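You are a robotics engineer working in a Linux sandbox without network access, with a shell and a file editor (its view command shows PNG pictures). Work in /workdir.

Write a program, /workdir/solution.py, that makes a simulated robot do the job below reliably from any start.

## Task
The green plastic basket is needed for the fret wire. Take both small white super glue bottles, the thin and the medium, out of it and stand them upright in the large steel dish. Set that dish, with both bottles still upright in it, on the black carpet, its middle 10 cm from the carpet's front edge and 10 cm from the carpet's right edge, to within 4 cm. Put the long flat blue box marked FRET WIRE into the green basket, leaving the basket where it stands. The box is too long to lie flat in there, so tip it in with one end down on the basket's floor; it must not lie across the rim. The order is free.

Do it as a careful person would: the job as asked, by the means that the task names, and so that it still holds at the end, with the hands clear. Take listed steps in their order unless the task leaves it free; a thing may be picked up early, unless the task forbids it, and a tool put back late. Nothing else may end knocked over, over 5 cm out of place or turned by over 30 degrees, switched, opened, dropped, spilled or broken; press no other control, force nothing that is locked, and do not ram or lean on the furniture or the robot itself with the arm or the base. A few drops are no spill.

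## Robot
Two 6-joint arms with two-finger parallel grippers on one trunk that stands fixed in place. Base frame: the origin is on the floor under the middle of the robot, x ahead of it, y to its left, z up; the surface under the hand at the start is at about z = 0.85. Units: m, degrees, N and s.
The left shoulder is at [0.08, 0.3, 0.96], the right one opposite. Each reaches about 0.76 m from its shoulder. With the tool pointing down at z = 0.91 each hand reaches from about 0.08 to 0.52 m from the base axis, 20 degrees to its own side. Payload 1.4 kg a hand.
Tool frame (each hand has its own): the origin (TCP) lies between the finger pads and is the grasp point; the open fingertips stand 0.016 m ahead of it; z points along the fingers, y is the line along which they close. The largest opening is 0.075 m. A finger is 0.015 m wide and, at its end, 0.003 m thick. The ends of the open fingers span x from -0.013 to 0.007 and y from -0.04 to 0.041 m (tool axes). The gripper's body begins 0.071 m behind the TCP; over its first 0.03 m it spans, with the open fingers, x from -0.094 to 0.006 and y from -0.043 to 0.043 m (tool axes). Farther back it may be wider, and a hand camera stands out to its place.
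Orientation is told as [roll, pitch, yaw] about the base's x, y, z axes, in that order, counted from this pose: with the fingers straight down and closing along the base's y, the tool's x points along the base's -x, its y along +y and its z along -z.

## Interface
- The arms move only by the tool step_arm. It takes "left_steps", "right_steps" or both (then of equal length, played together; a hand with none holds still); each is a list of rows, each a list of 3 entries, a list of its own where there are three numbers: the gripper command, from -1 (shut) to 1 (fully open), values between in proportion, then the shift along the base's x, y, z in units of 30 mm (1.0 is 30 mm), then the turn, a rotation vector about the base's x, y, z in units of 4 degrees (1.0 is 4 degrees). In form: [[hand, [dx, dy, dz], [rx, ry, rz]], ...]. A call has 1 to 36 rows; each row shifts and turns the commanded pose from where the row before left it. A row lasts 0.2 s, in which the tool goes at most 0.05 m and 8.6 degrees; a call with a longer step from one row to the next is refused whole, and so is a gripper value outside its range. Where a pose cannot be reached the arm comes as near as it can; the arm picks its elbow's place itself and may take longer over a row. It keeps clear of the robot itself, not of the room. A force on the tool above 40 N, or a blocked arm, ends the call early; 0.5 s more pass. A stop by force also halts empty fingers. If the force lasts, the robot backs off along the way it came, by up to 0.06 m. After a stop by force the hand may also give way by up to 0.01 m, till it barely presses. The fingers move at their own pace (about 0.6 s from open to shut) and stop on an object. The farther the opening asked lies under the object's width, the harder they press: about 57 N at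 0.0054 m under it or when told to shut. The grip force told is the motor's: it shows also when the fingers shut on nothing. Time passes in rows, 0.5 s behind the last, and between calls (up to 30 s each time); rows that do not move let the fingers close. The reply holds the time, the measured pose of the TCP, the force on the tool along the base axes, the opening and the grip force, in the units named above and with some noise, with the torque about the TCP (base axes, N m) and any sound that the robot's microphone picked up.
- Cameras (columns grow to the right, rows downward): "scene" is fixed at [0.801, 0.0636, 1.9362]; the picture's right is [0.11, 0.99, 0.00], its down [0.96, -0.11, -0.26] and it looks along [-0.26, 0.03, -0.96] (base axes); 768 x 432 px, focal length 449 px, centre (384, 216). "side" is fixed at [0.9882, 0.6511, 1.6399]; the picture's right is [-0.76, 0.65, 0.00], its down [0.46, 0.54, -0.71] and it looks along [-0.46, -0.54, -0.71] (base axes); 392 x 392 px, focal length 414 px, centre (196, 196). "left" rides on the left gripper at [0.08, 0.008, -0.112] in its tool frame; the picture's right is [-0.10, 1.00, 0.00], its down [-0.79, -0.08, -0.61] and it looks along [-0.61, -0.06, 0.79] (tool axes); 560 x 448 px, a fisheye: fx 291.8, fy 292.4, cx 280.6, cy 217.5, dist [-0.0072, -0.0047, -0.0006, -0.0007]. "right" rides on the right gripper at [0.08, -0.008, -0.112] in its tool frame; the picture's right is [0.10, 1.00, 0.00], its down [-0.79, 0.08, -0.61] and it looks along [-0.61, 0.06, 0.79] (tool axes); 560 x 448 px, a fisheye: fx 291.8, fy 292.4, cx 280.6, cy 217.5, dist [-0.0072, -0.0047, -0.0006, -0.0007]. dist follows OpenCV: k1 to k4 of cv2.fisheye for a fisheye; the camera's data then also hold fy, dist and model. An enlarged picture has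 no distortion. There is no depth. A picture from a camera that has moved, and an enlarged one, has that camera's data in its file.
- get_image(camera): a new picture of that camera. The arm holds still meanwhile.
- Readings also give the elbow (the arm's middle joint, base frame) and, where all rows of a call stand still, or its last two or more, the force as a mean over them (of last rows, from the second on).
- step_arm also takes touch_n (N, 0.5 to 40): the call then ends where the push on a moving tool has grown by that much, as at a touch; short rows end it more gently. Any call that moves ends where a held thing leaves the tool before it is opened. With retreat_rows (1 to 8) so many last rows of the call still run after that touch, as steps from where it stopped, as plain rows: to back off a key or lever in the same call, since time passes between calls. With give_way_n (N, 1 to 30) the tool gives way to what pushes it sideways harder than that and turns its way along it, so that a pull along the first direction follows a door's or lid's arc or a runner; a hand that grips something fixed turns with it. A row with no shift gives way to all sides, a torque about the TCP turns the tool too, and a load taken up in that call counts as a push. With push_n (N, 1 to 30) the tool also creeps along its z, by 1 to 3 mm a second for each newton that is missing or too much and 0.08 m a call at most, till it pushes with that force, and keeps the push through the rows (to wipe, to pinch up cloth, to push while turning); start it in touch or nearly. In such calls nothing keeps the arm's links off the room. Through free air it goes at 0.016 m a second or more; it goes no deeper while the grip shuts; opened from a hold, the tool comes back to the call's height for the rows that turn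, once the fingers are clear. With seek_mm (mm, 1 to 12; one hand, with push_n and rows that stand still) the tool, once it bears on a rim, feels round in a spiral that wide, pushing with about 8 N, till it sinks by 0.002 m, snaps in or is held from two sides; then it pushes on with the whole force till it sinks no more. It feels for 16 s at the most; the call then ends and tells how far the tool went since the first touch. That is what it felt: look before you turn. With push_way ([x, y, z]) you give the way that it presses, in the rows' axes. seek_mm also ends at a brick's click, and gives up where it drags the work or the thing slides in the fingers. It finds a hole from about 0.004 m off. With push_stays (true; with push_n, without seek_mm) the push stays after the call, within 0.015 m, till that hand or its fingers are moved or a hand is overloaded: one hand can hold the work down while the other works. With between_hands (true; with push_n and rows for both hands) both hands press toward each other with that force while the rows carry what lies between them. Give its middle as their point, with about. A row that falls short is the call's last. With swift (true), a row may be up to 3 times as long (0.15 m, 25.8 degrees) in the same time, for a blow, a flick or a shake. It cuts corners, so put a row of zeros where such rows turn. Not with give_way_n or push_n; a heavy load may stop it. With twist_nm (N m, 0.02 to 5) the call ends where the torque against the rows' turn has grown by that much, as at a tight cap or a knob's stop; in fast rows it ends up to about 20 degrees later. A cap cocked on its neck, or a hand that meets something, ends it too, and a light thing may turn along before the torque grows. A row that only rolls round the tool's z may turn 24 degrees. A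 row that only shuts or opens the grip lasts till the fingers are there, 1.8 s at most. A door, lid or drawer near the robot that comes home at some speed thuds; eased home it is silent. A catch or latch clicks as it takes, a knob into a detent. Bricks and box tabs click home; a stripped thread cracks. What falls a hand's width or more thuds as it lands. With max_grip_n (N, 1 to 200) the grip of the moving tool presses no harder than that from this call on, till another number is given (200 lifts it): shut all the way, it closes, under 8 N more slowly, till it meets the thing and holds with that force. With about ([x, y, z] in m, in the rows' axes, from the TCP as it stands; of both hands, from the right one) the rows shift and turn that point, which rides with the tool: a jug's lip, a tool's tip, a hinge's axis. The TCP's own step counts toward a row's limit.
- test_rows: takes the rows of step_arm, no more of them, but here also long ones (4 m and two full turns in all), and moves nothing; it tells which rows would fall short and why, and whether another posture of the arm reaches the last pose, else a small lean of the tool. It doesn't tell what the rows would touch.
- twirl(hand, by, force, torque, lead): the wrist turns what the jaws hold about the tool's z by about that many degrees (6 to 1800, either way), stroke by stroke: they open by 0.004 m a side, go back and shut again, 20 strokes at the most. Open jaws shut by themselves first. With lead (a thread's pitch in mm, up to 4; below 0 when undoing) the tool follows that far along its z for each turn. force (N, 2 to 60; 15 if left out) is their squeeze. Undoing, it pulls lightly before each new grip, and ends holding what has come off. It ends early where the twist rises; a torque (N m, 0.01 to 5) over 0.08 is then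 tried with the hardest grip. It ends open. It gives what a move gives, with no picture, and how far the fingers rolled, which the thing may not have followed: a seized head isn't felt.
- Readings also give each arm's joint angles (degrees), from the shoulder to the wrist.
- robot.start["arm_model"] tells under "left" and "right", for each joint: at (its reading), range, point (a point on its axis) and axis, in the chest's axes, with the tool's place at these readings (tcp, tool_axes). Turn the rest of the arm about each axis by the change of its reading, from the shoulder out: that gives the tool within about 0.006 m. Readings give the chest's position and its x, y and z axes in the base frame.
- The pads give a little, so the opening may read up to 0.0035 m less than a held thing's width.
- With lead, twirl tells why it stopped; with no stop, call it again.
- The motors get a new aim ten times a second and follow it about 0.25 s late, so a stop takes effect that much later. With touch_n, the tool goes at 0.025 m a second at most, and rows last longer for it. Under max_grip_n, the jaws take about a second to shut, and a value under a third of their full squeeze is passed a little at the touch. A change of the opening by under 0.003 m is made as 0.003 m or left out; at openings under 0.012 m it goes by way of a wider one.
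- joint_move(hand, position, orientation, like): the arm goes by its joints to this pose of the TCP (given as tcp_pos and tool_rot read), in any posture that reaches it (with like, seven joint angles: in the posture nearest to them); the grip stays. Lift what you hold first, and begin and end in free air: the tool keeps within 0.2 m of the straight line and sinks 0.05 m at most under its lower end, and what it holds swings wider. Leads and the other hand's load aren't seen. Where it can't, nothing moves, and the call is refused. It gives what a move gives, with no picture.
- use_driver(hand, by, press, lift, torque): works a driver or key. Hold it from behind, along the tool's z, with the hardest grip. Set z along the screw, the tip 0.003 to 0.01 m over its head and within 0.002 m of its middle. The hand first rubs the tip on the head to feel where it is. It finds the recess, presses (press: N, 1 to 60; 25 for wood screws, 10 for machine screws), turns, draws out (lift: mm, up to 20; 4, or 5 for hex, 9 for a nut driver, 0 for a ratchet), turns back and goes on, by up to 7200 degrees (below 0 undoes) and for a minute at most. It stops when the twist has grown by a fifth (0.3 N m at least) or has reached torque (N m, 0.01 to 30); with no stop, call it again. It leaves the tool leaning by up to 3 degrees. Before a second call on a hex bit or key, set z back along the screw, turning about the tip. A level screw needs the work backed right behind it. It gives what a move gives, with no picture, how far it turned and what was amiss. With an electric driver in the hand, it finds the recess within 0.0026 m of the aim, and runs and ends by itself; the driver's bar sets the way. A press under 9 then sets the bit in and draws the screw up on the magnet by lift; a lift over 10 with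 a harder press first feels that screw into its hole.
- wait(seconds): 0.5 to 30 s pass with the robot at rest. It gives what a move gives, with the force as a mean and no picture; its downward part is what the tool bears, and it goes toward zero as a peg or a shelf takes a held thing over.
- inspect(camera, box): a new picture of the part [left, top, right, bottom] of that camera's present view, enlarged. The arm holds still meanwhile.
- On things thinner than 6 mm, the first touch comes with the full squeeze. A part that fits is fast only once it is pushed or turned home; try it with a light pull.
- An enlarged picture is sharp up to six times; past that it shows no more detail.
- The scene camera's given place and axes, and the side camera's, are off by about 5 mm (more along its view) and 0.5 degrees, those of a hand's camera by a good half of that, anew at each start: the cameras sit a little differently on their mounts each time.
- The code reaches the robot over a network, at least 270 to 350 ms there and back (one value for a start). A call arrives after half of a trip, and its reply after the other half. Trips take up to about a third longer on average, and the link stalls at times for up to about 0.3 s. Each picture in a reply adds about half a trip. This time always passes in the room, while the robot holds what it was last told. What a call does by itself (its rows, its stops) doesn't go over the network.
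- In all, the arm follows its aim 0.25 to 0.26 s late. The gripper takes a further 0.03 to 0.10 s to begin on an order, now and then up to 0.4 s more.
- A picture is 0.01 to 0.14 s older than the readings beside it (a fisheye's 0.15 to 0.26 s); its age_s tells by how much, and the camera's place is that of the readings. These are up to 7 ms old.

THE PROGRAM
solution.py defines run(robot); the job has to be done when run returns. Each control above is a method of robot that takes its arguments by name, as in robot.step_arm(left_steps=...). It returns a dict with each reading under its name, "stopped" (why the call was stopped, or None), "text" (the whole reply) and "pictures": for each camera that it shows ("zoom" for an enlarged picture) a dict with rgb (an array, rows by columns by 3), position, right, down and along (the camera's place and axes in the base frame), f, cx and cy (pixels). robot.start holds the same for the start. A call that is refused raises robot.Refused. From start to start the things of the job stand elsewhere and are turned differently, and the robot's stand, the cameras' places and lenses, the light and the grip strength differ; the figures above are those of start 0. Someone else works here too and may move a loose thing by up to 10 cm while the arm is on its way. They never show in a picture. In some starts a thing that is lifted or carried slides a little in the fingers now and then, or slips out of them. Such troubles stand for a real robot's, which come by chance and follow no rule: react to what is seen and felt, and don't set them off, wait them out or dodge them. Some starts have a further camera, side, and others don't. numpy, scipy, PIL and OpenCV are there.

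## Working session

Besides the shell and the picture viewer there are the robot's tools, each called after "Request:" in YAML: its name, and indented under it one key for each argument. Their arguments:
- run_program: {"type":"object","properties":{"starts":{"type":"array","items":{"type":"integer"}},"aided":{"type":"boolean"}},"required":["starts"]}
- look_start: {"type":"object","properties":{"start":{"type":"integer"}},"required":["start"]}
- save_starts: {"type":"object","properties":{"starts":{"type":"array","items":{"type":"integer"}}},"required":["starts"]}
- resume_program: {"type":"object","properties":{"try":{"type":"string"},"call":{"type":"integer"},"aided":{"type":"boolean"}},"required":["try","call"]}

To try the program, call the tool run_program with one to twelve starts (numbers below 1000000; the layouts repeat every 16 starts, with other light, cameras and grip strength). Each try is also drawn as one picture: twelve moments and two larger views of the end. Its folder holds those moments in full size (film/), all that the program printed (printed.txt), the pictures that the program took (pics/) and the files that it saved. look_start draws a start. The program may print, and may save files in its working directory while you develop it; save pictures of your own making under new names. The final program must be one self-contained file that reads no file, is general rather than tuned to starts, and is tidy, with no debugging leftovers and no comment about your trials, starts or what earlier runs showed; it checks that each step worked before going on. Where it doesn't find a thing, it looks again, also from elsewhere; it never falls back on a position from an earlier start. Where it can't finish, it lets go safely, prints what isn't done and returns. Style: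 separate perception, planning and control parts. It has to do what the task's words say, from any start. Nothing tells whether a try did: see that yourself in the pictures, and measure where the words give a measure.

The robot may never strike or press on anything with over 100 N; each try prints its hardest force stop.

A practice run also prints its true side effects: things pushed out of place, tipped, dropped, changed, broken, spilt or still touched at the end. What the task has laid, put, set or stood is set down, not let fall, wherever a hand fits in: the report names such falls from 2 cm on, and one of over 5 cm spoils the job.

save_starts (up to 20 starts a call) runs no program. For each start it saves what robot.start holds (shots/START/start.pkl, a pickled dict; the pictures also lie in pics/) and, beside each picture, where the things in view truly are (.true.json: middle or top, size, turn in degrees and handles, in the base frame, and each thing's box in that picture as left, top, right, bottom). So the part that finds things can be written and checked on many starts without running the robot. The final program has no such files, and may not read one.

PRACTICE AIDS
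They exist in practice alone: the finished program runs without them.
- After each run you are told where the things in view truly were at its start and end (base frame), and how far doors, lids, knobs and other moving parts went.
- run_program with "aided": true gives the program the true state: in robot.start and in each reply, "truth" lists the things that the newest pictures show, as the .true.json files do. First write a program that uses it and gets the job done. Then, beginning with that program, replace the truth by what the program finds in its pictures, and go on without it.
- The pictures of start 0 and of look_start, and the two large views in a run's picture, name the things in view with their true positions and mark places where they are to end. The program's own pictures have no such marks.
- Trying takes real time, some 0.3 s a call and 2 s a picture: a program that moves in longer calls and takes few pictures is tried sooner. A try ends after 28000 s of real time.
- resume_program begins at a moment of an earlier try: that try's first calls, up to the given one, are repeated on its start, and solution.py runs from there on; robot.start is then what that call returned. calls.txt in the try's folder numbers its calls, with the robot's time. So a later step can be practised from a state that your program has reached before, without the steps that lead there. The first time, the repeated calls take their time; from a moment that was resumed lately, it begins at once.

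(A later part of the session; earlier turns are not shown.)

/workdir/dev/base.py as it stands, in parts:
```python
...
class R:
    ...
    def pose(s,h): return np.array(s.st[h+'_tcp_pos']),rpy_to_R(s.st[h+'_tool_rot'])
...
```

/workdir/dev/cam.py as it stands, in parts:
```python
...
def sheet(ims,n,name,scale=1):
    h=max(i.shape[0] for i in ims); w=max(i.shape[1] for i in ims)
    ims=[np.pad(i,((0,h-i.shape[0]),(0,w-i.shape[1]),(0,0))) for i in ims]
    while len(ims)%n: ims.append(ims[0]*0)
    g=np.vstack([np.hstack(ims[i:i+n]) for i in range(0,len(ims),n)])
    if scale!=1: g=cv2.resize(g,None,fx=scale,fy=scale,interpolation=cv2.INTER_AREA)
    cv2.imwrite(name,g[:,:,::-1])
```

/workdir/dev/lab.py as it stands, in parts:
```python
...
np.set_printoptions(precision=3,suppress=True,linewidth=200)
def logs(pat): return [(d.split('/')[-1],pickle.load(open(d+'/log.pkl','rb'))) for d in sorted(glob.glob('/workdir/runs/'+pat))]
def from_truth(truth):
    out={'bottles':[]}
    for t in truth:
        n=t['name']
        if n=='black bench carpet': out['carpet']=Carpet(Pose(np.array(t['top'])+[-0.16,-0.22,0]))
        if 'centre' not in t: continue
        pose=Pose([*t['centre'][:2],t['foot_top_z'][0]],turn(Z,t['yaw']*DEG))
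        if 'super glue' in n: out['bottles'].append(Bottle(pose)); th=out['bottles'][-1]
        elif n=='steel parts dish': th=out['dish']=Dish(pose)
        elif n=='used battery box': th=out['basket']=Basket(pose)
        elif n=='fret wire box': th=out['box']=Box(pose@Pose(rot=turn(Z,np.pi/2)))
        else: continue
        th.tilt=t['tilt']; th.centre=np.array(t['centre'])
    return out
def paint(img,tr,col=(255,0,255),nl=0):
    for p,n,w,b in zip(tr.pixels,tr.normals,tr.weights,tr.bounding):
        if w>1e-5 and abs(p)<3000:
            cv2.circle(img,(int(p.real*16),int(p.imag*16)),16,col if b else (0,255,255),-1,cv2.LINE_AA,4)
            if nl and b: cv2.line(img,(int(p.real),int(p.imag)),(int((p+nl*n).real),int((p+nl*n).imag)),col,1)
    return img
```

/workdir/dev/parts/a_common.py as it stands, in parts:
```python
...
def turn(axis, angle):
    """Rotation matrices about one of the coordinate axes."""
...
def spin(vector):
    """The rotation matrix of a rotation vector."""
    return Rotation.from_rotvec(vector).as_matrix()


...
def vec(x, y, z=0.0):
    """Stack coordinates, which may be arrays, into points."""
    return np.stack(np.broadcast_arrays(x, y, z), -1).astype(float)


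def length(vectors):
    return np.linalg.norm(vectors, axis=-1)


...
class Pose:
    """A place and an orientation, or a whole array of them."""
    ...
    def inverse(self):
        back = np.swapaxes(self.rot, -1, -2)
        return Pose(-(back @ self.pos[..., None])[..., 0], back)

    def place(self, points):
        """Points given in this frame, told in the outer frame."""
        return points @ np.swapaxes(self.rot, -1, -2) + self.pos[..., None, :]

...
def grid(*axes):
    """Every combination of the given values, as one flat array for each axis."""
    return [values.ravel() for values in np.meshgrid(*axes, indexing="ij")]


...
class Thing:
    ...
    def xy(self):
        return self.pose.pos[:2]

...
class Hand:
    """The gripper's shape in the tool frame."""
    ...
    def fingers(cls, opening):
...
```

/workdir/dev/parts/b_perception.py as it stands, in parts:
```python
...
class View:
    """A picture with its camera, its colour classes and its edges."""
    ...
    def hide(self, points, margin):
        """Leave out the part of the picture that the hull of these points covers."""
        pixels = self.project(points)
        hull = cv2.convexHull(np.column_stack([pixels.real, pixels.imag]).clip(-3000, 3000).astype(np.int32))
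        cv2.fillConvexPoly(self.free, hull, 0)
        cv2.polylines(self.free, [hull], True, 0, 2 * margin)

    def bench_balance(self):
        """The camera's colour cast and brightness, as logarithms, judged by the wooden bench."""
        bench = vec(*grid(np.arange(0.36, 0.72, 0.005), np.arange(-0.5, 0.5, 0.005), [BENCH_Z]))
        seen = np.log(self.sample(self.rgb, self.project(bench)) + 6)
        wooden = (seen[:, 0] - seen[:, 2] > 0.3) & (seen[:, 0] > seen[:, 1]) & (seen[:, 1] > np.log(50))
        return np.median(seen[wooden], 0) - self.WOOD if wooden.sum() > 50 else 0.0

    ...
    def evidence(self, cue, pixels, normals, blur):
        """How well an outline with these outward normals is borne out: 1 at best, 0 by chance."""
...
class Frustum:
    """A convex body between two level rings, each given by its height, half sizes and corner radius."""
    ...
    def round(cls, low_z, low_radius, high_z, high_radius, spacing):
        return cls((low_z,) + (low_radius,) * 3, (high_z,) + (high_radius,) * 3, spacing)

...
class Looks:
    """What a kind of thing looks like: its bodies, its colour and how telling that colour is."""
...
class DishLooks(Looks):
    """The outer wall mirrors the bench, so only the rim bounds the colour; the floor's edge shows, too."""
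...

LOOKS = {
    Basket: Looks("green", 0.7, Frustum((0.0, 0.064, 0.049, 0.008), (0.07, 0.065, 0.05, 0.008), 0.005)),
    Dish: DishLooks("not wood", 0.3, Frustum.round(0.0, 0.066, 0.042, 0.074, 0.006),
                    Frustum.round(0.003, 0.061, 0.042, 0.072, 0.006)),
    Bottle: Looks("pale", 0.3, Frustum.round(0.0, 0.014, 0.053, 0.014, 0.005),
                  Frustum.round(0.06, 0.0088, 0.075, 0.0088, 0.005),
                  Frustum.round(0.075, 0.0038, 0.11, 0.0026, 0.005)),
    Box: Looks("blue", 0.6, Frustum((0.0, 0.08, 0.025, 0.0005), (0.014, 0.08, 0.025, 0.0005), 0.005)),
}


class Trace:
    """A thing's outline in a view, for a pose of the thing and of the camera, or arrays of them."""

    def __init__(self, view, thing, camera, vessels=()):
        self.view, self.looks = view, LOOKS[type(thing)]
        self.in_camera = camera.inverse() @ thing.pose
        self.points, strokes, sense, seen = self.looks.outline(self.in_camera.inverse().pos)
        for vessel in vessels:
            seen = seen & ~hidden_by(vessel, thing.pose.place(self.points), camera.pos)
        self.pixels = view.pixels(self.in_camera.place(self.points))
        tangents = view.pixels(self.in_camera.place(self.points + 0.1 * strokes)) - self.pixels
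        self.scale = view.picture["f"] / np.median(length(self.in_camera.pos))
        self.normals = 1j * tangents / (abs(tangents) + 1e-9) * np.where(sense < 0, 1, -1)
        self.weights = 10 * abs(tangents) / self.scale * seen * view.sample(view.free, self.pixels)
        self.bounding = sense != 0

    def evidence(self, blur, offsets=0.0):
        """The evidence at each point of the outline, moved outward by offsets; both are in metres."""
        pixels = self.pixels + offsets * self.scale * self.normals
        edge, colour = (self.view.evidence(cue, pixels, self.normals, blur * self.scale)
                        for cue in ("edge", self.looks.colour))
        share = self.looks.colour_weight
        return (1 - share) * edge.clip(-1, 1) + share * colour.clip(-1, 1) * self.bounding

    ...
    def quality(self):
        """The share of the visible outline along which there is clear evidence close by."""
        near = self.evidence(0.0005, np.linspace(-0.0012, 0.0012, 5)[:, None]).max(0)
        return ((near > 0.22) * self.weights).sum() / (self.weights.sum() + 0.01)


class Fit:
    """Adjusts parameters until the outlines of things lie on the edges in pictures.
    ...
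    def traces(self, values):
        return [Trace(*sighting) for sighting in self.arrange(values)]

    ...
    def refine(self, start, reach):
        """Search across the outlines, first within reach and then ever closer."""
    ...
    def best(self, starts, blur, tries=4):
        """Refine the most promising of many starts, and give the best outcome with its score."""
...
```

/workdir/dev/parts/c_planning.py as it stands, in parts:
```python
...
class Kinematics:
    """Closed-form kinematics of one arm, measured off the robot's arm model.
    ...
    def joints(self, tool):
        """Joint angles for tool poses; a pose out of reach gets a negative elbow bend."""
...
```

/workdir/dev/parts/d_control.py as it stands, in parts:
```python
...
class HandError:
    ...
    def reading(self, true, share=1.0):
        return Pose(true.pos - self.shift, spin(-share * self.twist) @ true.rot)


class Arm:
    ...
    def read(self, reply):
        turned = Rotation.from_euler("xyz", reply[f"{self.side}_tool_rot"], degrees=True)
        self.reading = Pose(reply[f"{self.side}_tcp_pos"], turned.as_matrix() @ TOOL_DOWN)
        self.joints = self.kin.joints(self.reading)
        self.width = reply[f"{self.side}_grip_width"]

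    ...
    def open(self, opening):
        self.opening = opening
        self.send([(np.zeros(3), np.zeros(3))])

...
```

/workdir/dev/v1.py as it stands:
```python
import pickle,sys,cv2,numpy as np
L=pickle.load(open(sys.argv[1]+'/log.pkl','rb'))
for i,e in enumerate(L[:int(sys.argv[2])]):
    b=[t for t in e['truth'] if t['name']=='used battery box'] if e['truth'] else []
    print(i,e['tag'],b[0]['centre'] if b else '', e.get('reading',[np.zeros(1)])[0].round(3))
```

View /workdir/pics/v.png

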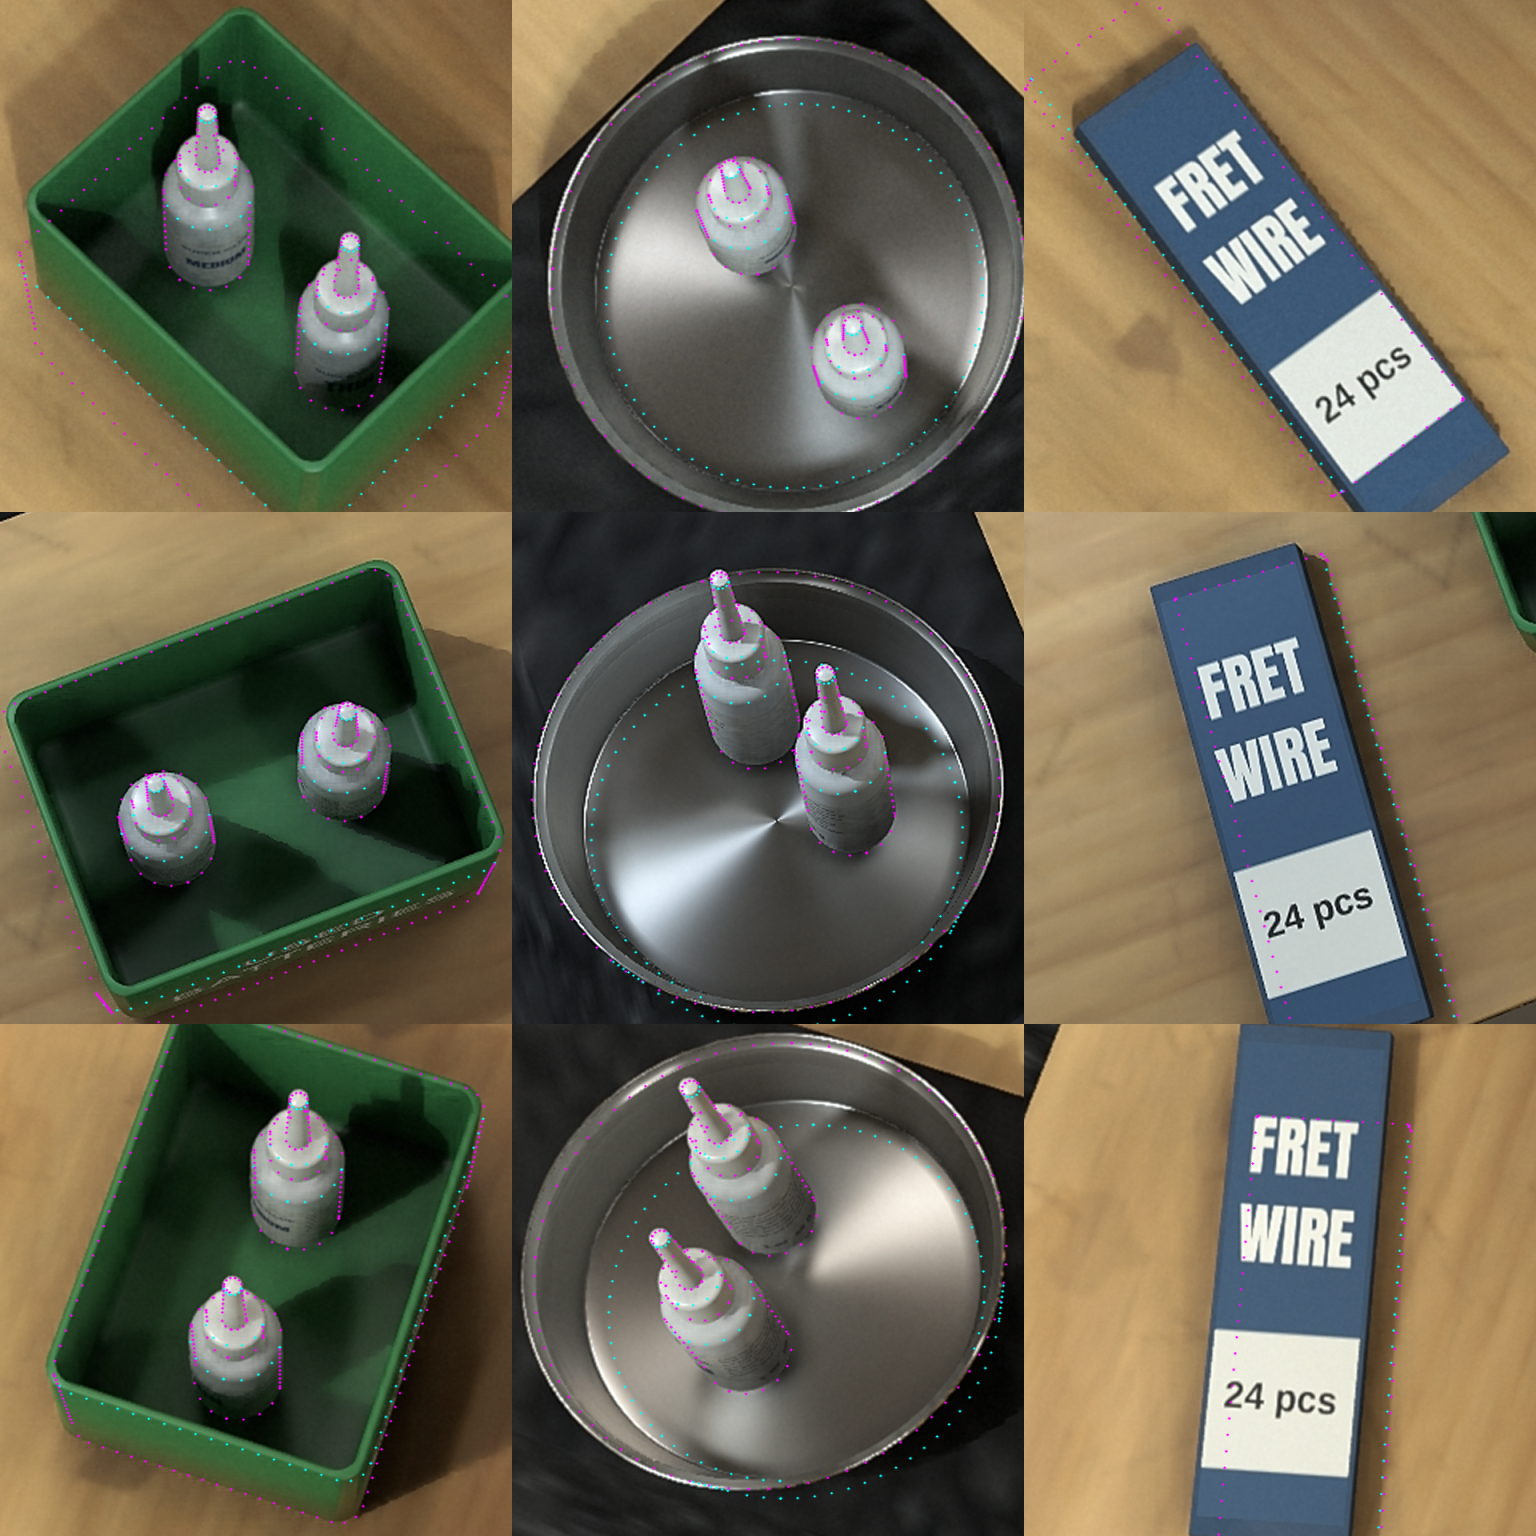

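```bash
cd /workdir/dev; sed -i 's/np.where(sense < 0, 1, -1)/np.where(sense < 0, -1, 1)/' parts/b_perception.py; sed -i 's/Frustum.round(0.003, 0.061, 0.042, 0.072, 0.006)/Frustum.round(0.012, 0.063, 0.042, 0.072, 0.006)/' parts/b_perception.py; python p3.py; cat > p4.py <<'E'
from lab import *
# hand views: fit hand error
def hand_fit(e,bal,things,vessels,centre=np.zeros(6),starts=1500):
    v=View(e['pic'],bal); reading=Pose(*e['reading']); mount=reading.inverse()@v.camera
    F=Hand.fingers(e['width']); 
    for s in (-1,1):
        f=F[np.sign(F[:,1])==s]; pts=np.vstack([f[:,:3]+np.outer(f[:,3],d) for d in ([0,1,0],[0,-1,0],[1,0,0],[0,0,1])]); v.hide(reading.place(pts),5)
    v.hide(reading.place(vec(*grid([-.09,.006],[-.045,.045],[-.071,-.12]))),5)
    def arrange(x):
        cam=Pose(reading.pos+x[...,:3],spin(x[...,3:])@reading.rot)@mount
        return [(v,t,cam,vessels if isinstance(t,Bottle) else ()) for t in things]
    spread=np.array([.006,.006,.004,.06,.06,.06]); fit=Fit(arrange,spread,centre)
    x,sc=fit.best(centre+np.random.default_rng(0).normal(size=(starts,6))*spread,0.004,4)
    return fit,x,sc
if __name__=='__main__':
  ims=[]
  for name in ('007_start20','007_start18','007_start16'):
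    L=logs(name)[0][1]
    for tag,key in (('bottle pre','basket'),('bottle hover','dish'),('dish pre','dish'),('box pre','box')):
        e=[e for e in L if e['tag']=='hand '+tag][-1]; T=from_truth(e['truth']); bal=View([x for x in L if x['tag']=='hand box pre'][0]['pic']).bench_balance()
        things=[T[key]]+[b for b in T['bottles'] if length(b.xy-T[key].xy)<.06 and b.pose.pos[2]<.87]
        t0=time.time(); fit,x,sc=hand_fit(e,bal,things,[T[key]] if key!='box' else [])
        img=e['pic']['rgb'].copy(); trs=fit.traces(x)
        for tr in trs: paint(img,tr)
        print(name,tag,e['side'],(x[:3]*1000).round(1),np.degrees(x[3:]).round(1),'%.3f'%sc,['%.2f'%t.quality() for t in trs],'%.1fs'%(time.time()-t0))
        ims.append(img[:330,60:500])
  sheet(ims,4,'../pics/v4.png',0.9)
E
python p4.py
```

```text
007_start20 basket [-0.333  6.354] yaw 0.2 score 0.188 q 0.68 t 0.12
007_start20 bottle [-0.563  5.978] yaw 6.3 score 0.094 q 0.83 t 0.06
007_start20 bottle [-0.087  6.614] yaw 11.4 score 0.096 q 0.88 t 0.03
007_start20 dish [-1.833  6.39 ] yaw -0.1 score 0.340 q 0.90 t 0.13
007_start20 bottle [-1.791  5.766] yaw 2.0 score 0.106 q 0.94 t 0.05
007_start20 bottle [-1.631  5.852] yaw 2.2 score 0.104 q 0.91 t 0.03
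007_start20 box [-1.557  5.323] yaw 0.5 score 0.214 q 0.95 t 0.10
007_start23 basket [-5.359  3.245] yaw -0.1 score 0.235 q 0.84 t 0.11
007_start23 bottle [-5.168  2.985] yaw 4.2 score 0.118 q 0.91 t 0.05
007_start23 bottle [-5.461  3.378] yaw 6.2 score 0.104 q 0.92 t 0.03
007_start23 dish [-7.122  2.622] yaw 1.3 score 0.374 q 0.87 t 0.11
007_start23 bottle [-6.514  3.127] yaw 7.4 score 0.087 q 0.80 t 0.05
007_start23 bottle [-8.087  2.676] yaw 15.9 score 0.089 q 0.84 t 0.03
007_start23 box [-4.622  2.484] yaw -0.0 score 0.259 q 0.95 t 0.09
006_start3 basket [ 0.454 -7.343] yaw -0.1 score 0.330 q 0.89 t 0.09
006_start3 bottle [ 0.396 -6.755] yaw 8.5 score 0.088 q 0.87 t 0.05
006_start3 bottle [ 0.371 -7.036] yaw 8.2 score 0.073 q 0.88 t 0.03
006_start3 dish [ 4.913 -9.248] yaw -2.3 score 0.283 q 0.91 t 0.10
006_start3 bottle [ 3.358 -7.089] yaw 11.7 score 0.072 q 0.80 t 0.05
006_start3 bottle [ 2.106 -6.649] yaw 6.6 score 0.043 q 0.74 t 0.03
006_start3 box [ 0.54  -5.076] yaw -0.2 score 0.333 q 0.97 t 0.09
007_start20 bottle pre left [2.9 2.9 1.6] [-0.4  0.5 -3.2] 0.253 ['0.84', '0.76'] 0.2s
007_start20 bottle hover left [ 4.7  7.8 -6.8] [ 3.2  1.8 -3.7] 0.308 ['0.86', '0.81'] 0.2s
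007_start20 dish pre left [ 3.9  3.2 -3.4] [ 3.   1.5 -3.6] 0.388 ['0.76', '0.77', '0.76'] 0.3s
007_start20 box pre left [-2.4  0.3  5.6] [-4.   1.9 -3.5] 0.202 ['0.96'] 0.1s
007_start18 bottle pre right [-1.5 -8.7 -9.8] [-2.6  3.3 -1.5] 0.234 ['0.90', '0.83'] 0.2s
007_start18 bottle hover right [ 4.2  0.8 -2.4] [-1.7  2.2 -1.3] 0.283 ['0.81', '0.60'] 0.2s
007_start18 dish pre left [-1.9  5.4  0.2] [ 3.5 -0.4 -2.3] 0.227 ['0.59', '0.73', '0.64'] 0.3s
007_start18 box pre left [-3.2  0.9  2.8] [ 1.3  0.9 -1.8] 0.214 ['0.95'] 0.1s
007_start16 bottle pre left [3.9 4.9 2.1] [ 0.4 -0.2 -0.4] 0.262 ['0.78', '0.76'] 0.2s
007_start16 bottle hover left [ 1.5  7.8 -3. ] [ 2.2  0.9 -1.5] 0.235 ['0.73', '0.76'] 0.2s
007_start16 dish pre left [3.7 5.5 0.2] [ 2.4  0.2 -0.5] 0.306 ['0.70', '0.72', '0.65'] 0.3s
007_start16 box pre left [-3.   2.3  7.3] [ 0.4  1.2 -0.4] 0.170 ['0.93'] 0.1s
```

View /workdir/pics/v4.png

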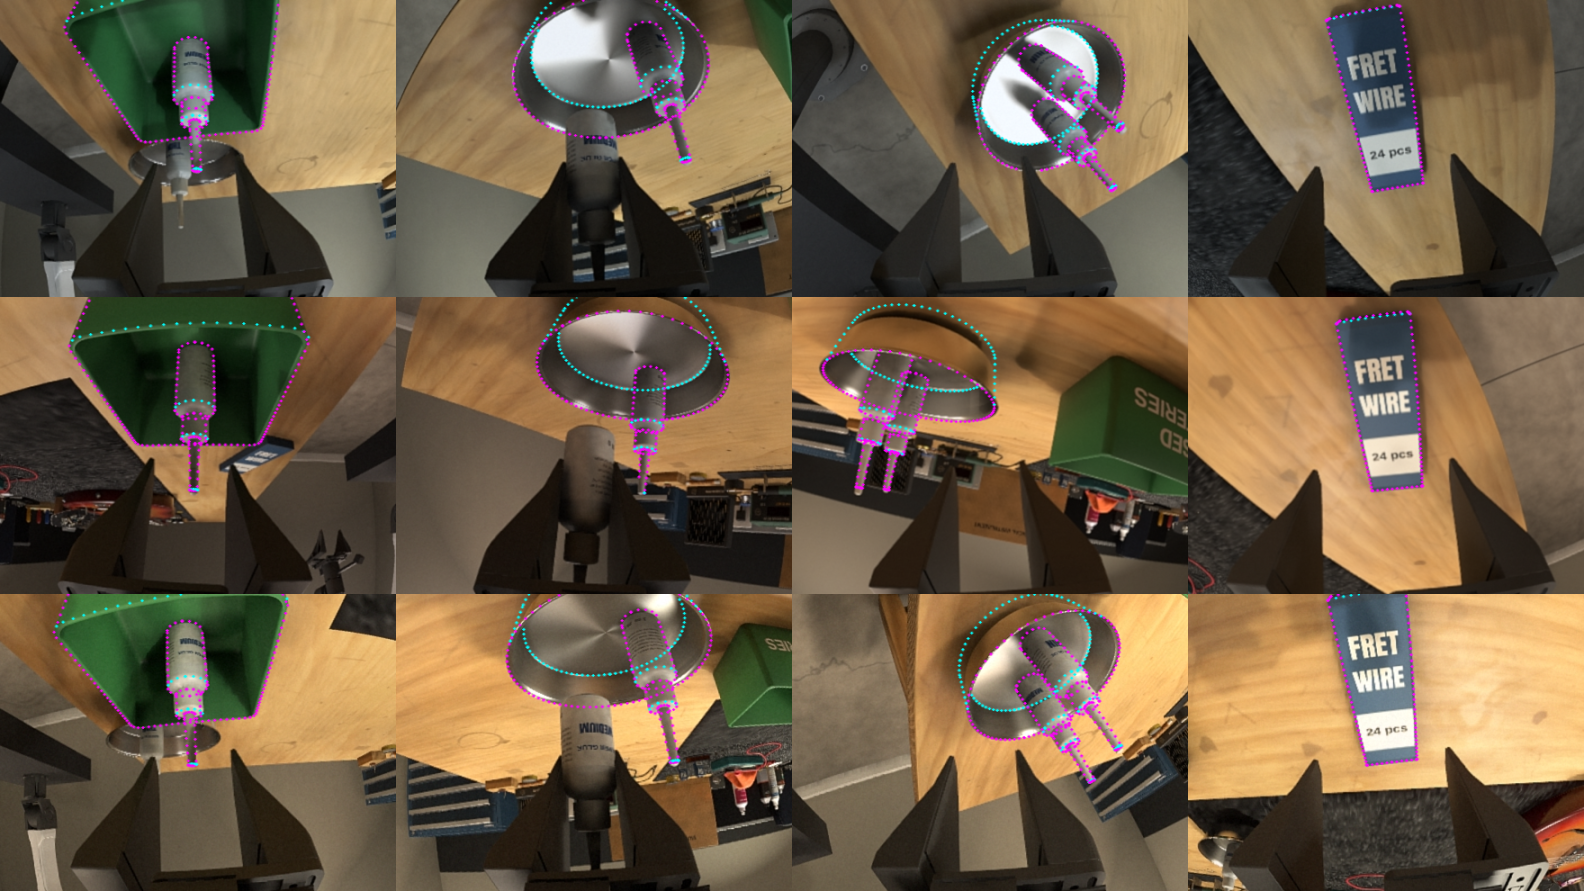

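```bash
cd /workdir/dev; cat > p5.py <<'E'
from p4 import *
def level(v): return Pose(vec(v[...,0],v[...,1],v[...,2]),turn(Z,v[...,3]))
kind={'basket':Basket,'dish':Dish,'bottle':Bottle,'box':Box}[sys.argv[1]]
P={Basket:dict(bx=.064,by=.049,br=.008,tx=.065,ty=.05,tr=.008,h=.07),
   Dish:dict(z0=.01,r0=.066,h=.042,r1=.074,zf=.012,rf=.063),
   Bottle:dict(r=.014,h=.053,c0=.06,cr=.0088,c1=.075,n0=.0038,n1=.0026,top=.11),
   Box:dict(x=.08,y=.025,h=.014)}[kind]
def make(p):
    g=lambda *k:[p[x] for x in k]
    if kind is Basket: LOOKS[kind].bodies=[Frustum([0.]+g('bx','by','br'),g('h','tx','ty','tr'),.005)]
    if kind is Dish: LOOKS[kind].bodies=[Frustum.round(*g('z0','r0','h','r1'),.006),Frustum.round(*g('zf','rf'),.042,.072,.006)]
    if kind is Bottle: LOOKS[kind].bodies=[Frustum.round(0,*g('r','h','r'),.005),Frustum.round(*g('c0','cr','c1','cr'),.005),Frustum.round(*g('c1','n0','top','n1'),.005)]
    if kind is Box: LOOKS[kind].bodies=[Frustum([0,p['x'],p['y'],.0005],[p['h'],p['x'],p['y'],.0005],.005)]
make(P); cases=[]
for name,L in logs('00[67]*'):
    if name in('006_start4','006_start0','006_start13'): continue
    bal=View(L[0]['pic']).bench_balance()
    for e in L:
        T=from_truth(e['truth'] or [])
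        if e['tag'].startswith('zoom') and 'held' not in e['tag'] and e['tag'][5] in '02':
            key=e['tag'].split()[-1]
            ths=[T[key]] if type(T[key]) is kind else [b for b in T['bottles'] if kind is Bottle and key!='box' and length(b.xy-T[key].xy)<.06]
            v=View(e['pic'],bal)
            for th in ths:
                if th.tilt>1: continue
                fit=Fit(lambda x,v=v:[(v,kind(level(x)),v.camera,())],[0.01,0.01,1e-5,0.1]); x,y=grid(*[np.arange(-.02,.021,.003)]*2)
                r,_=fit.best(np.column_stack([x+th.xy[0],y+th.xy[1],x*0+th.pose.pos[2],x*0+th.pose.yaw]),0.002); cases.append((fit,r))
        key={'hand bottle pre':'basket','hand bottle pre2':'basket','hand dish pre':'dish','hand dish pre2':'dish','hand box pre':'box'}.get(e['tag'])
        if key and (type(T[key]) is kind or kind is Bottle and key!='box'):
            things=[T[key]]+[b for b in T['bottles'] if length(b.xy-T[key].xy)<.06 and b.tilt<1 and key!='box']
            fit,x,_=hand_fit(e,View(e['pic']).bench_balance(),things,[T[key]] if key!='box' else [])
            if fit.traces(x)[0].quality()>.55: cases.append((fit,x))
def total(p):
    make(p); s=0
    for fit,x in cases:
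        for tr in fit.traces(fit.refine(x,0.0008)):
            if tr.looks is LOOKS[kind]: s+=(tr.evidence(0.0005)*tr.weights).sum()/(tr.weights.sum()+.01)
    return s/len(cases)
best=total(P); print(len(cases),best)
for step in (.001,.0005):
    for k in P:
        for d in (step,-step):
            while True:
                q=dict(P); q[k]+=d; s=total(q)
                if s<=best: break
                P,best=q,s
    print(sys.argv[1],'%.3f'%best,{k:round(v,4) for k,v in P.items()})
E
export OMP_NUM_THREADS=1; time ( (python p5.py basket; python p5.py box; python p5.py dish) > /tmp/a.txt 2>&1 & python p5.py bottle > /tmp/b.txt 2>&1; wait); cat /tmp/a.txt /tmp/b.txt
```

```text
Traceback (most recent call last):
  File "/workdir/dev/p5.py", line 19, in <module>
    T=from_truth(e['truth'] or [])
  File "/workdir/dev/lab.py", line 13, in from_truth
    pose=Pose([*t['centre'][:2],t['foot_top_z'][0]],turn(Z,t['yaw']*DEG))
                                ~^^^^^^^^^^^^^^
KeyError: 'foot_top_z'
Traceback (most recent call last):
  File "/workdir/dev/p5.py", line 19, in <module>
    T=from_truth(e['truth'] or [])
  File "/workdir/dev/lab.py", line 13, in from_truth
    pose=Pose([*t['centre'][:2],t['foot_top_z'][0]],turn(Z,t['yaw']*DEG))
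                                ~^^^^^^^^^^^^^^
KeyError: 'foot_top_z'
Traceback (most recent call last):
  File "/workdir/dev/p5.py", line 19, in <module>
    T=from_truth(e['truth'] or [])
  File "/workdir/dev/lab.py", line 13, in from_truth
    pose=Pose([*t['centre'][:2],t['foot_top_z'][0]],turn(Z,t['yaw']*DEG))
                                ~^^^^^^^^^^^^^^
KeyError: 'foot_top_z'
Traceback (most recent call last):
  File "/workdir/dev/p5.py", line 19, in <module>
    T=from_truth(e['truth'] or [])
  File "/workdir/dev/lab.py", line 13, in from_truth
    pose=Pose([*t['centre'][:2],t['foot_top_z'][0]],turn(Z,t['yaw']*DEG))
                                ~^^^^^^^^^^^^^^
KeyError: 'foot_top_z'
real	0m6.932s
user	0m8.190s
sys	0m3.427s
```

```bash
cd /workdir/dev; sed -i "s/if 'centre' not in t: continue/if 'centre' not in t or 'foot_top_z' not in t: continue/" lab.py aided_task.py; export OMP_NUM_THREADS=1; time ( (python p5.py basket; python p5.py box; python p5.py dish) > /tmp/a.txt 2>&1 & python p5.py bottle > /tmp/b.txt 2>&1; wait); cat /tmp/a.txt /tmp/b.txt | tail -20; python - <<'E'
import pickle
L=pickle.load(open('/workdir/runs/007_start29/log.pkl','rb'))
print([t for t in L[-2]['truth'] if 'thin' in t['name'] or 'foot_top_z' not in t][:4])
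E
```

```text
Still running in the background as job /tmp/bash_jobs.1000/b5a992119e70 (pid 2202).
```

```bash
cat /tmp/a.txt /tmp/b.txt; ps aux | grep p5 | head -3; free -m
```

```text
bash: line 52:  2208 Killed                     python p5.py basket
agent     2231  0.0  0.0   4320  2672 ?        S    05:36   0:00 grep p5
               total        used        free      shared  buff/cache   available
Mem:            3984        1699        2357          13         104        2285
Swap:              0           0           0
```

```bash
kill -- -$(cat /tmp/bash_jobs.1000/b5a992119e70/pid); cd /workdir/dev; python - <<'E'
s=open('lab.py').read()
s=s.replace("def logs(pat): return [(d.split('/')[-1],pickle.load(open(d+'/log.pkl','rb'))) for d in sorted(glob.glob('/workdir/runs/'+pat))]",
"def each(pat): return ((d.split('/')[-1],pickle.load(open(d+'/log.pkl','rb'))) for d in sorted(glob.glob('/workdir/runs/'+pat)))\ndef logs(pat): return list(each(pat))")
open('lab.py','w').write(s)
s=open('p5.py').read()
s=s.replace("in logs(","in each(").replace("cases.append((fit,r))","cases.append((fit,r)); v.fields.clear()").replace("cases.append((fit,x))","cases.append((fit,x)); fit.arrange(x)[0][0].fields.clear()")
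s=s.replace("def total(p):","cases=cases[::len(cases)//28+1]\ndef total(p):").replace("    for e in L:\n","    for e in L:\n        if not e['tag'].startswith(('zoom','hand')): continue\n")
open('p5.py','w').write(s)
E
export OMP_NUM_THREADS=1; time (for k in basket box dish bottle; do timeout 140 python p5.py $k 2>&1 | tail -3; done)
```

```text
23 0.5047416769428102
basket 0.547 {'bx': 0.062, 'by': 0.049, 'br': 0.004, 'tx': 0.065, 'ty': 0.05, 'tr': 0.007, 'h': 0.069}
basket 0.548 {'bx': 0.062, 'by': 0.049, 'br': 0.0045, 'tx': 0.065, 'ty': 0.05, 'tr': 0.007, 'h': 0.069}
24 0.5071658257173092
box 0.541 {'x': 0.079, 'y': 0.024, 'h': 0.016}
box 0.572 {'x': 0.079, 'y': 0.0245, 'h': 0.0125}
18 0.5048024378337119
dish 0.529 {'z0': 0.015, 'r0': 0.066, 'h': 0.042, 'r1': 0.074, 'zf': 0.013, 'rf': 0.063}
dish 0.544 {'z0': 0.0155, 'r0': 0.0655, 'h': 0.0425, 'r1': 0.0745, 'zf': 0.0135, 'rf': 0.063}
27 0.39777942753325696
bottle 0.466 {'r': 0.014, 'h': 0.053, 'c0': 0.058, 'cr': 0.0098, 'c1': 0.074, 'n0': 0.0038, 'n1': 0.0026, 'top': 0.112}
bottle 0.489 {'r': 0.0145, 'h': 0.0525, 'c0': 0.0585, 'cr': 0.0098, 'c1': 0.0735, 'n0': 0.0038, 'n1': 0.0026, 'top': 0.1115}bash: kill: (-2202) - No such process

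real	0m55.848s
user	0m54.449s
sys	0m2.525s
```

```bash
cd /workdir/dev; python - <<'E'
p='parts/b_perception.py'; s=open(p).read()
a=s.index("LOOKS = {"); b=s.index("class Trace")
s=s[:a]+'''LOOKS = {
    Basket: Looks("green", 0.7, Frustum((0.0, 0.0627, 0.0485, 0.005), (0.0695, 0.065, 0.05, 0.007), 0.005)),
    Dish: DishLooks("not wood", 0.3, Frustum.round(0.015, 0.066, 0.0423, 0.0743, 0.006),
                    Frustum.round(0.0135, 0.063, 0.042, 0.072, 0.006)),
    Bottle: Looks("pale", 0.3, Frustum.round(0.0, 0.0143, 0.0525, 0.0143, 0.005),
                  Frustum.round(0.0585, 0.0097, 0.074, 0.0097, 0.005),
                  Frustum.round(0.074, 0.0038, 0.1115, 0.0026, 0.005)),
    Box: Looks("blue", 0.6, Frustum((0.0, 0.0793, 0.0246, 0.0005), (0.0133, 0.0793, 0.0246, 0.0005), 0.005)),
}


'''+s[b:]
open(p,'w').write(s)
E
grep -B3 -A2 "SETBACK moved" ../runs/007_start20/printed.txt | cut -c1-260; grep -B2 -A1 "SETBACK moved" ../runs/006_start3/printed.txt | cut -c1-260 | head -8; python v1.py ../runs/007_start20 60 | grep -B4 -m1 "scene setback"
cat > p6.py <<'E'
from p4 import *
for name,L in each('007_start2[03]'):
    for e in L:
        key={'hand bottle pre':'basket','hand bottle pre2':'basket','hand dish pre':'dish','hand dish pre2':'dish','hand box pre':'box','hand bottle hover':'dish'}.get(e['tag'])
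        if not key: continue
        T=from_truth(e['truth'])
        if key not in T: continue
        things=[T[key]]+[b for b in T['bottles'] if length(b.xy-T[key].xy)<.06 and b.pose.pos[2]<.875 and key!='box']
        fit,x,sc=hand_fit(e,View(e['pic']).bench_balance(),things,[T[key]] if key!='box' else [])
        k=Kinematics(pickle.load(open('../shots/0/start.pkl','rb'))['arm_model'][e['side']],np.array([0,0,.96]))
        R=e['reading'][1]
        print(name[-2:],e['tag'][5:].ljust(12),e['side'][0],np.degrees(k.joints(Pose(*e['reading']))).round().astype(int),(x[:3]*1000).round(1),np.degrees(x[3:]).round(1),'tool',(R.T@x[:3]*1000).round(1),['%.2f'%t.quality() for t in fit.traces(x)])
E
python p6.py
```

```text
survey 0 thin s [0.452, 0.117, 0.883] y-90.0 t0 0.854 | medium [0.452, 0.057, 0.883] y-90.0 t0 0.854 | steel  [0.488, -0.188, 0.871] y-38.0 t0 0.85 | fret w [0.459, 0.398, 0.857] y169.0 t0 0.85 | used b [0.452, 0.087, 0.885] y-90.0 t0 0.85
PLAN right merit -1.69 tilt 25.0 [  9.   9. 106.  41.  -7. -70.] -> [ 0.425 -0.1    0.85 ] [ 28.   3. 112.  44. -14. -88.] top 0.872
SETBACK moved
setback thin s [0.452, 0.117, 0.883] y-90.0 t0 0.854 | medium [0.452, 0.057, 0.883] y-90.0 t0 0.854 | steel  [0.417, -0.141, 0.871] y-36.0 t0 0.85 | fret w [0.459, 0.398, 0.857] y169.0 t0 0.85 | used b [0.452, 0.087, 0.885] y-90.0 t0 0.85
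survey 1 thin s [0.452, 0.117, 0.883] y-90.0 t0 0.854 | medium [0.452, 0.057, 0.883] y-90.0 t0 0.854 | steel  [0.417, -0.141, 0.871] y-36.0 t0 0.85 | fret w [0.459, 0.398, 0.857] y169.0 t0 0.85 | used b [0.452, 0.087, 0.885] y-90.0 t0 0.85
survey 0 thin s [0.452, 0.127, 0.883] y-90.0 t0 0.854 | medium [0.452, 0.067, 0.883] y-90.0 t0 0.854 | steel  [0.492, -0.186, 0.871] y12.0 t0 0.85 | fret w [0.472, 0.317, 0.857] y-165.0 t0 0.85 | used b [0.452, 0.097, 0.885] y-90.0 t0 0.85
PLAN right merit -1.83 tilt 35.0 [39. 46. 48. 60. 25. 41.] -> [ 0.521 -0.186  0.864] [ 20.  33.  68.  57. -28. -49.] 
SETBACK moved
setback thin s [0.456, 0.139, 0.883] y-91.0 t0 0.854 | medium [0.456, 0.079, 0.883] y-91.0 t0 0.854 | steel  [0.492, -0.186, 0.871] y12.0 t0 0.85 | fret w [0.472, 0.317, 0.857] y-165.0 t0 0.85 | used b [0.456, 0.109, 0.885] y-91.0 t0 0.85
survey 1 thin s [0.455, 0.139, 0.883] y-91.0 t0 0.854 | medium [0.453, 0.079, 0.883] y-91.0 t0 0.854 | steel  [0.492, -0.186, 0.871] y12.0 t0 0.85 | fret w [0.472, 0.317, 0.857] y-165.0 t0 0.85 | used b [0.454, 0.109, 0.885] y-91.0 t0 0.85
PLAN right merit -2.00 tilt 40.0 [38. 47. 49. 56. 30. 43.] -> [ 0.521 -0.186  0.864] [ 21.  29.  76.  47. -30. -43.] 
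SETBACK moved
setback thin s [0.459, 0.155, 0.883] y-90.0 t0 0.854 | medium [0.459, 0.094, 0.883] y-90.0 t0 0.854 | steel  [0.492, -0.186, 0.871] y12.0 t0 0.85 | fret w [0.472, 0.317, 0.857] y-165.0 t0 0.85 | used b [0.459, 0.125, 0.885] y-90.0 t0 0.85
2 zoom 0 dish [0.452, 0.087, 0.885] [0.]
3 zoom 0 box [0.452, 0.087, 0.885] [0.]
4 hand dish pre [0.452, 0.087, 0.885] [ 0.401 -0.217  0.975]
5 hand dish pre2 [0.452, 0.087, 0.885] [ 0.412 -0.221  0.946]
6 scene setback [0.452, 0.087, 0.885] [0.]
20 dish pre     r [ 11  -2  96  61  -8 -72] [-0.2 -2.6  0.3] [-1.2  1.3 -0.4] tool [-2.3 -1.3 -0.2] ['0.95']
20 dish pre2    r [  9   2  99  55  -7 -70] [-7.2  5.8 -1. ] [-0.5  1.2  3.5] tool [ 8.3 -3.5 -2.4] ['0.98']
20 dish pre     l [-56  28  60  68  -5 -66] [-0.4 -0.2 -4.3] [ 2.1  0.7 -0.1] tool [ 0.7 -1.7  3.9] ['0.98']
20 dish pre2    l [-56  30  62  63  -5 -65] [ 0.  -0.1 -4. ] [2.  0.6 0.2] tool [ 0.9 -1.3  3.7] ['0.98']
20 bottle pre   l [-20  30  51  87 -22 -62] [1.4 2.8 1.1] [-0.6 -0.  -3.2] tool [ 2.   1.6 -2.1] ['0.91', '0.76', '0.73']
20 bottle pre2  l [-21  30  61  77 -22 -61] [1.2 0.4 0.3] [-0.6  0.5 -3.5] tool [ 0.1  1.2 -0.4] ['0.85', '0.79', '0.58']
20 bottle hover l [-47  44  26  84   3   6] [ 0.3  5.9 -3.4] [2.3 1.7 0.6] tool [4.7 4.7 1.6] ['0.88']
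20 bottle pre   l [-23  31  53  81 -32 -62] [2.  2.9 1.5] [-0.3 -0.2 -3. ] tool [ 1.5  2.  -2.9] ['0.84', '0.83']
20 bottle pre2  l [-25  32  61  71 -32 -60] [2.4 3.1 0.5] [-0.4 -0.1 -3.2] tool [ 2.2  2.4 -2.2] ['0.78', '0.78']
20 bottle hover l [-54  42  36  71  14  20] [ 4.2  7.6 -6.3] [ 2.9  1.5 -2.1] tool [3.8 8.7 5.2] ['0.86', '0.84']
20 dish pre     l [-59  27  62  68   5 -45] [ 3.3  4.  -4.4] [ 2.3  1.1 -3.4] tool [5.6 0.9 3.7] ['0.90', '0.79', '0.78']
20 dish pre2    l [-59  29  64  62   4 -45] [ 1.8  3.1 -4.5] [ 2.3  1.  -3.7] tool [ 4.5 -0.3  3.6] ['0.87', '0.85', '0.79']
20 box pre      l [15 35 52 90 10 63] [-2.1  0.3  2.5] [-3.4  1.9 -3.5] tool [-0.3  2.2 -2.4] ['0.96']
23 bottle pre   r [26 35 46 86 27 61] [-1.7 -1.1  1.4] [ 0.9  0.3 -0.6] tool [ 0.3  1.7 -1.8] ['0.96', '0.65', '0.77']
23 bottle pre2  r [28 35 54 76 26 59] [-1.8 -1.6  0.6] [ 0.8  0.2 -0.8] tool [ 1.1  1.8 -1.4] ['0.91', '0.57', '0.68']
23 bottle hover r [ 12  32  49  77 -20 -37] [ 2.1 -0.4 -0.3] [2.  0.5 0.1] tool [-1.6  0.7  1.3] ['0.92']
23 bottle pre   r [33 38 41 80 22 42] [-1.5 -1.7 -1. ] [ 1.1  0.5 -0.4] tool [ 2.1  1.2 -0.1] ['0.94', '0.88']
23 bottle pre2  r [35 39 48 71 21 41] [-1.2 -1.4 -0.7] [ 0.9  0.5 -0.5] tool [ 1.8  1.  -0.2] ['0.95', '0.82']
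23 bottle hover r [  6  16  72  64  -8 -14] [0.5 2.7 1.1] [ 1.4  0.2 -0.5] tool [-0.5  2.7 -1. ] ['0.82', '0.67']
23 dish pre     r [ -6  -1 101  56  39  86] [-1.4  1.5  2.9] [ 1.8 -0.1 -0.3] tool [-3.1  0.5 -1.7] ['0.82', '0.72', '0.53']
23 dish pre2    r [ -3   3 104  49  38  82] [-1.2  1.2  3.1] [ 1.8 -0.1  0. ] tool [-2.9  0.2 -2. ] ['0.83', '0.73', '0.52']
23 box pre      l [-25  22  73  76   3  21] [-4.4  3.1  5.6] [ 1.7  1.4 -1.7] tool [ 3.6  2.7 -6.3] ['0.96']
23 box pre      l [-28  14  87  54   4   9] [-6.   5.4  2.2] [ 2.2  0.3 -1.1] tool [ 5.8  3.2 -5. ] ['0.95']
23 box pre      l [-28  14  87  55   4   8] [-6.4  5.1  1.9] [ 2.7  0.2 -1.4] tool [ 6.2  2.8 -5. ] ['0.94']
23 box pre      l [-27  19  78  62   3   6] [-8.8  6.6  2.7] [ 1.2 -0.2 -0.7] tool [ 8.9  3.2 -6.3] ['0.82']
23 box pre      l [-27  19  78  63   3   6] [-8.4  6.8  2.9] [ 1.6 -0.3 -0.8] tool [ 8.6  3.6 -6.1] ['0.82']
23 box pre      l [-26  25  70  70   2   6] [-4.9  4.8  4.8] [ 2.3  0.8 -1.7] tool [ 4.8  2.8 -6.3] ['0.96']
```

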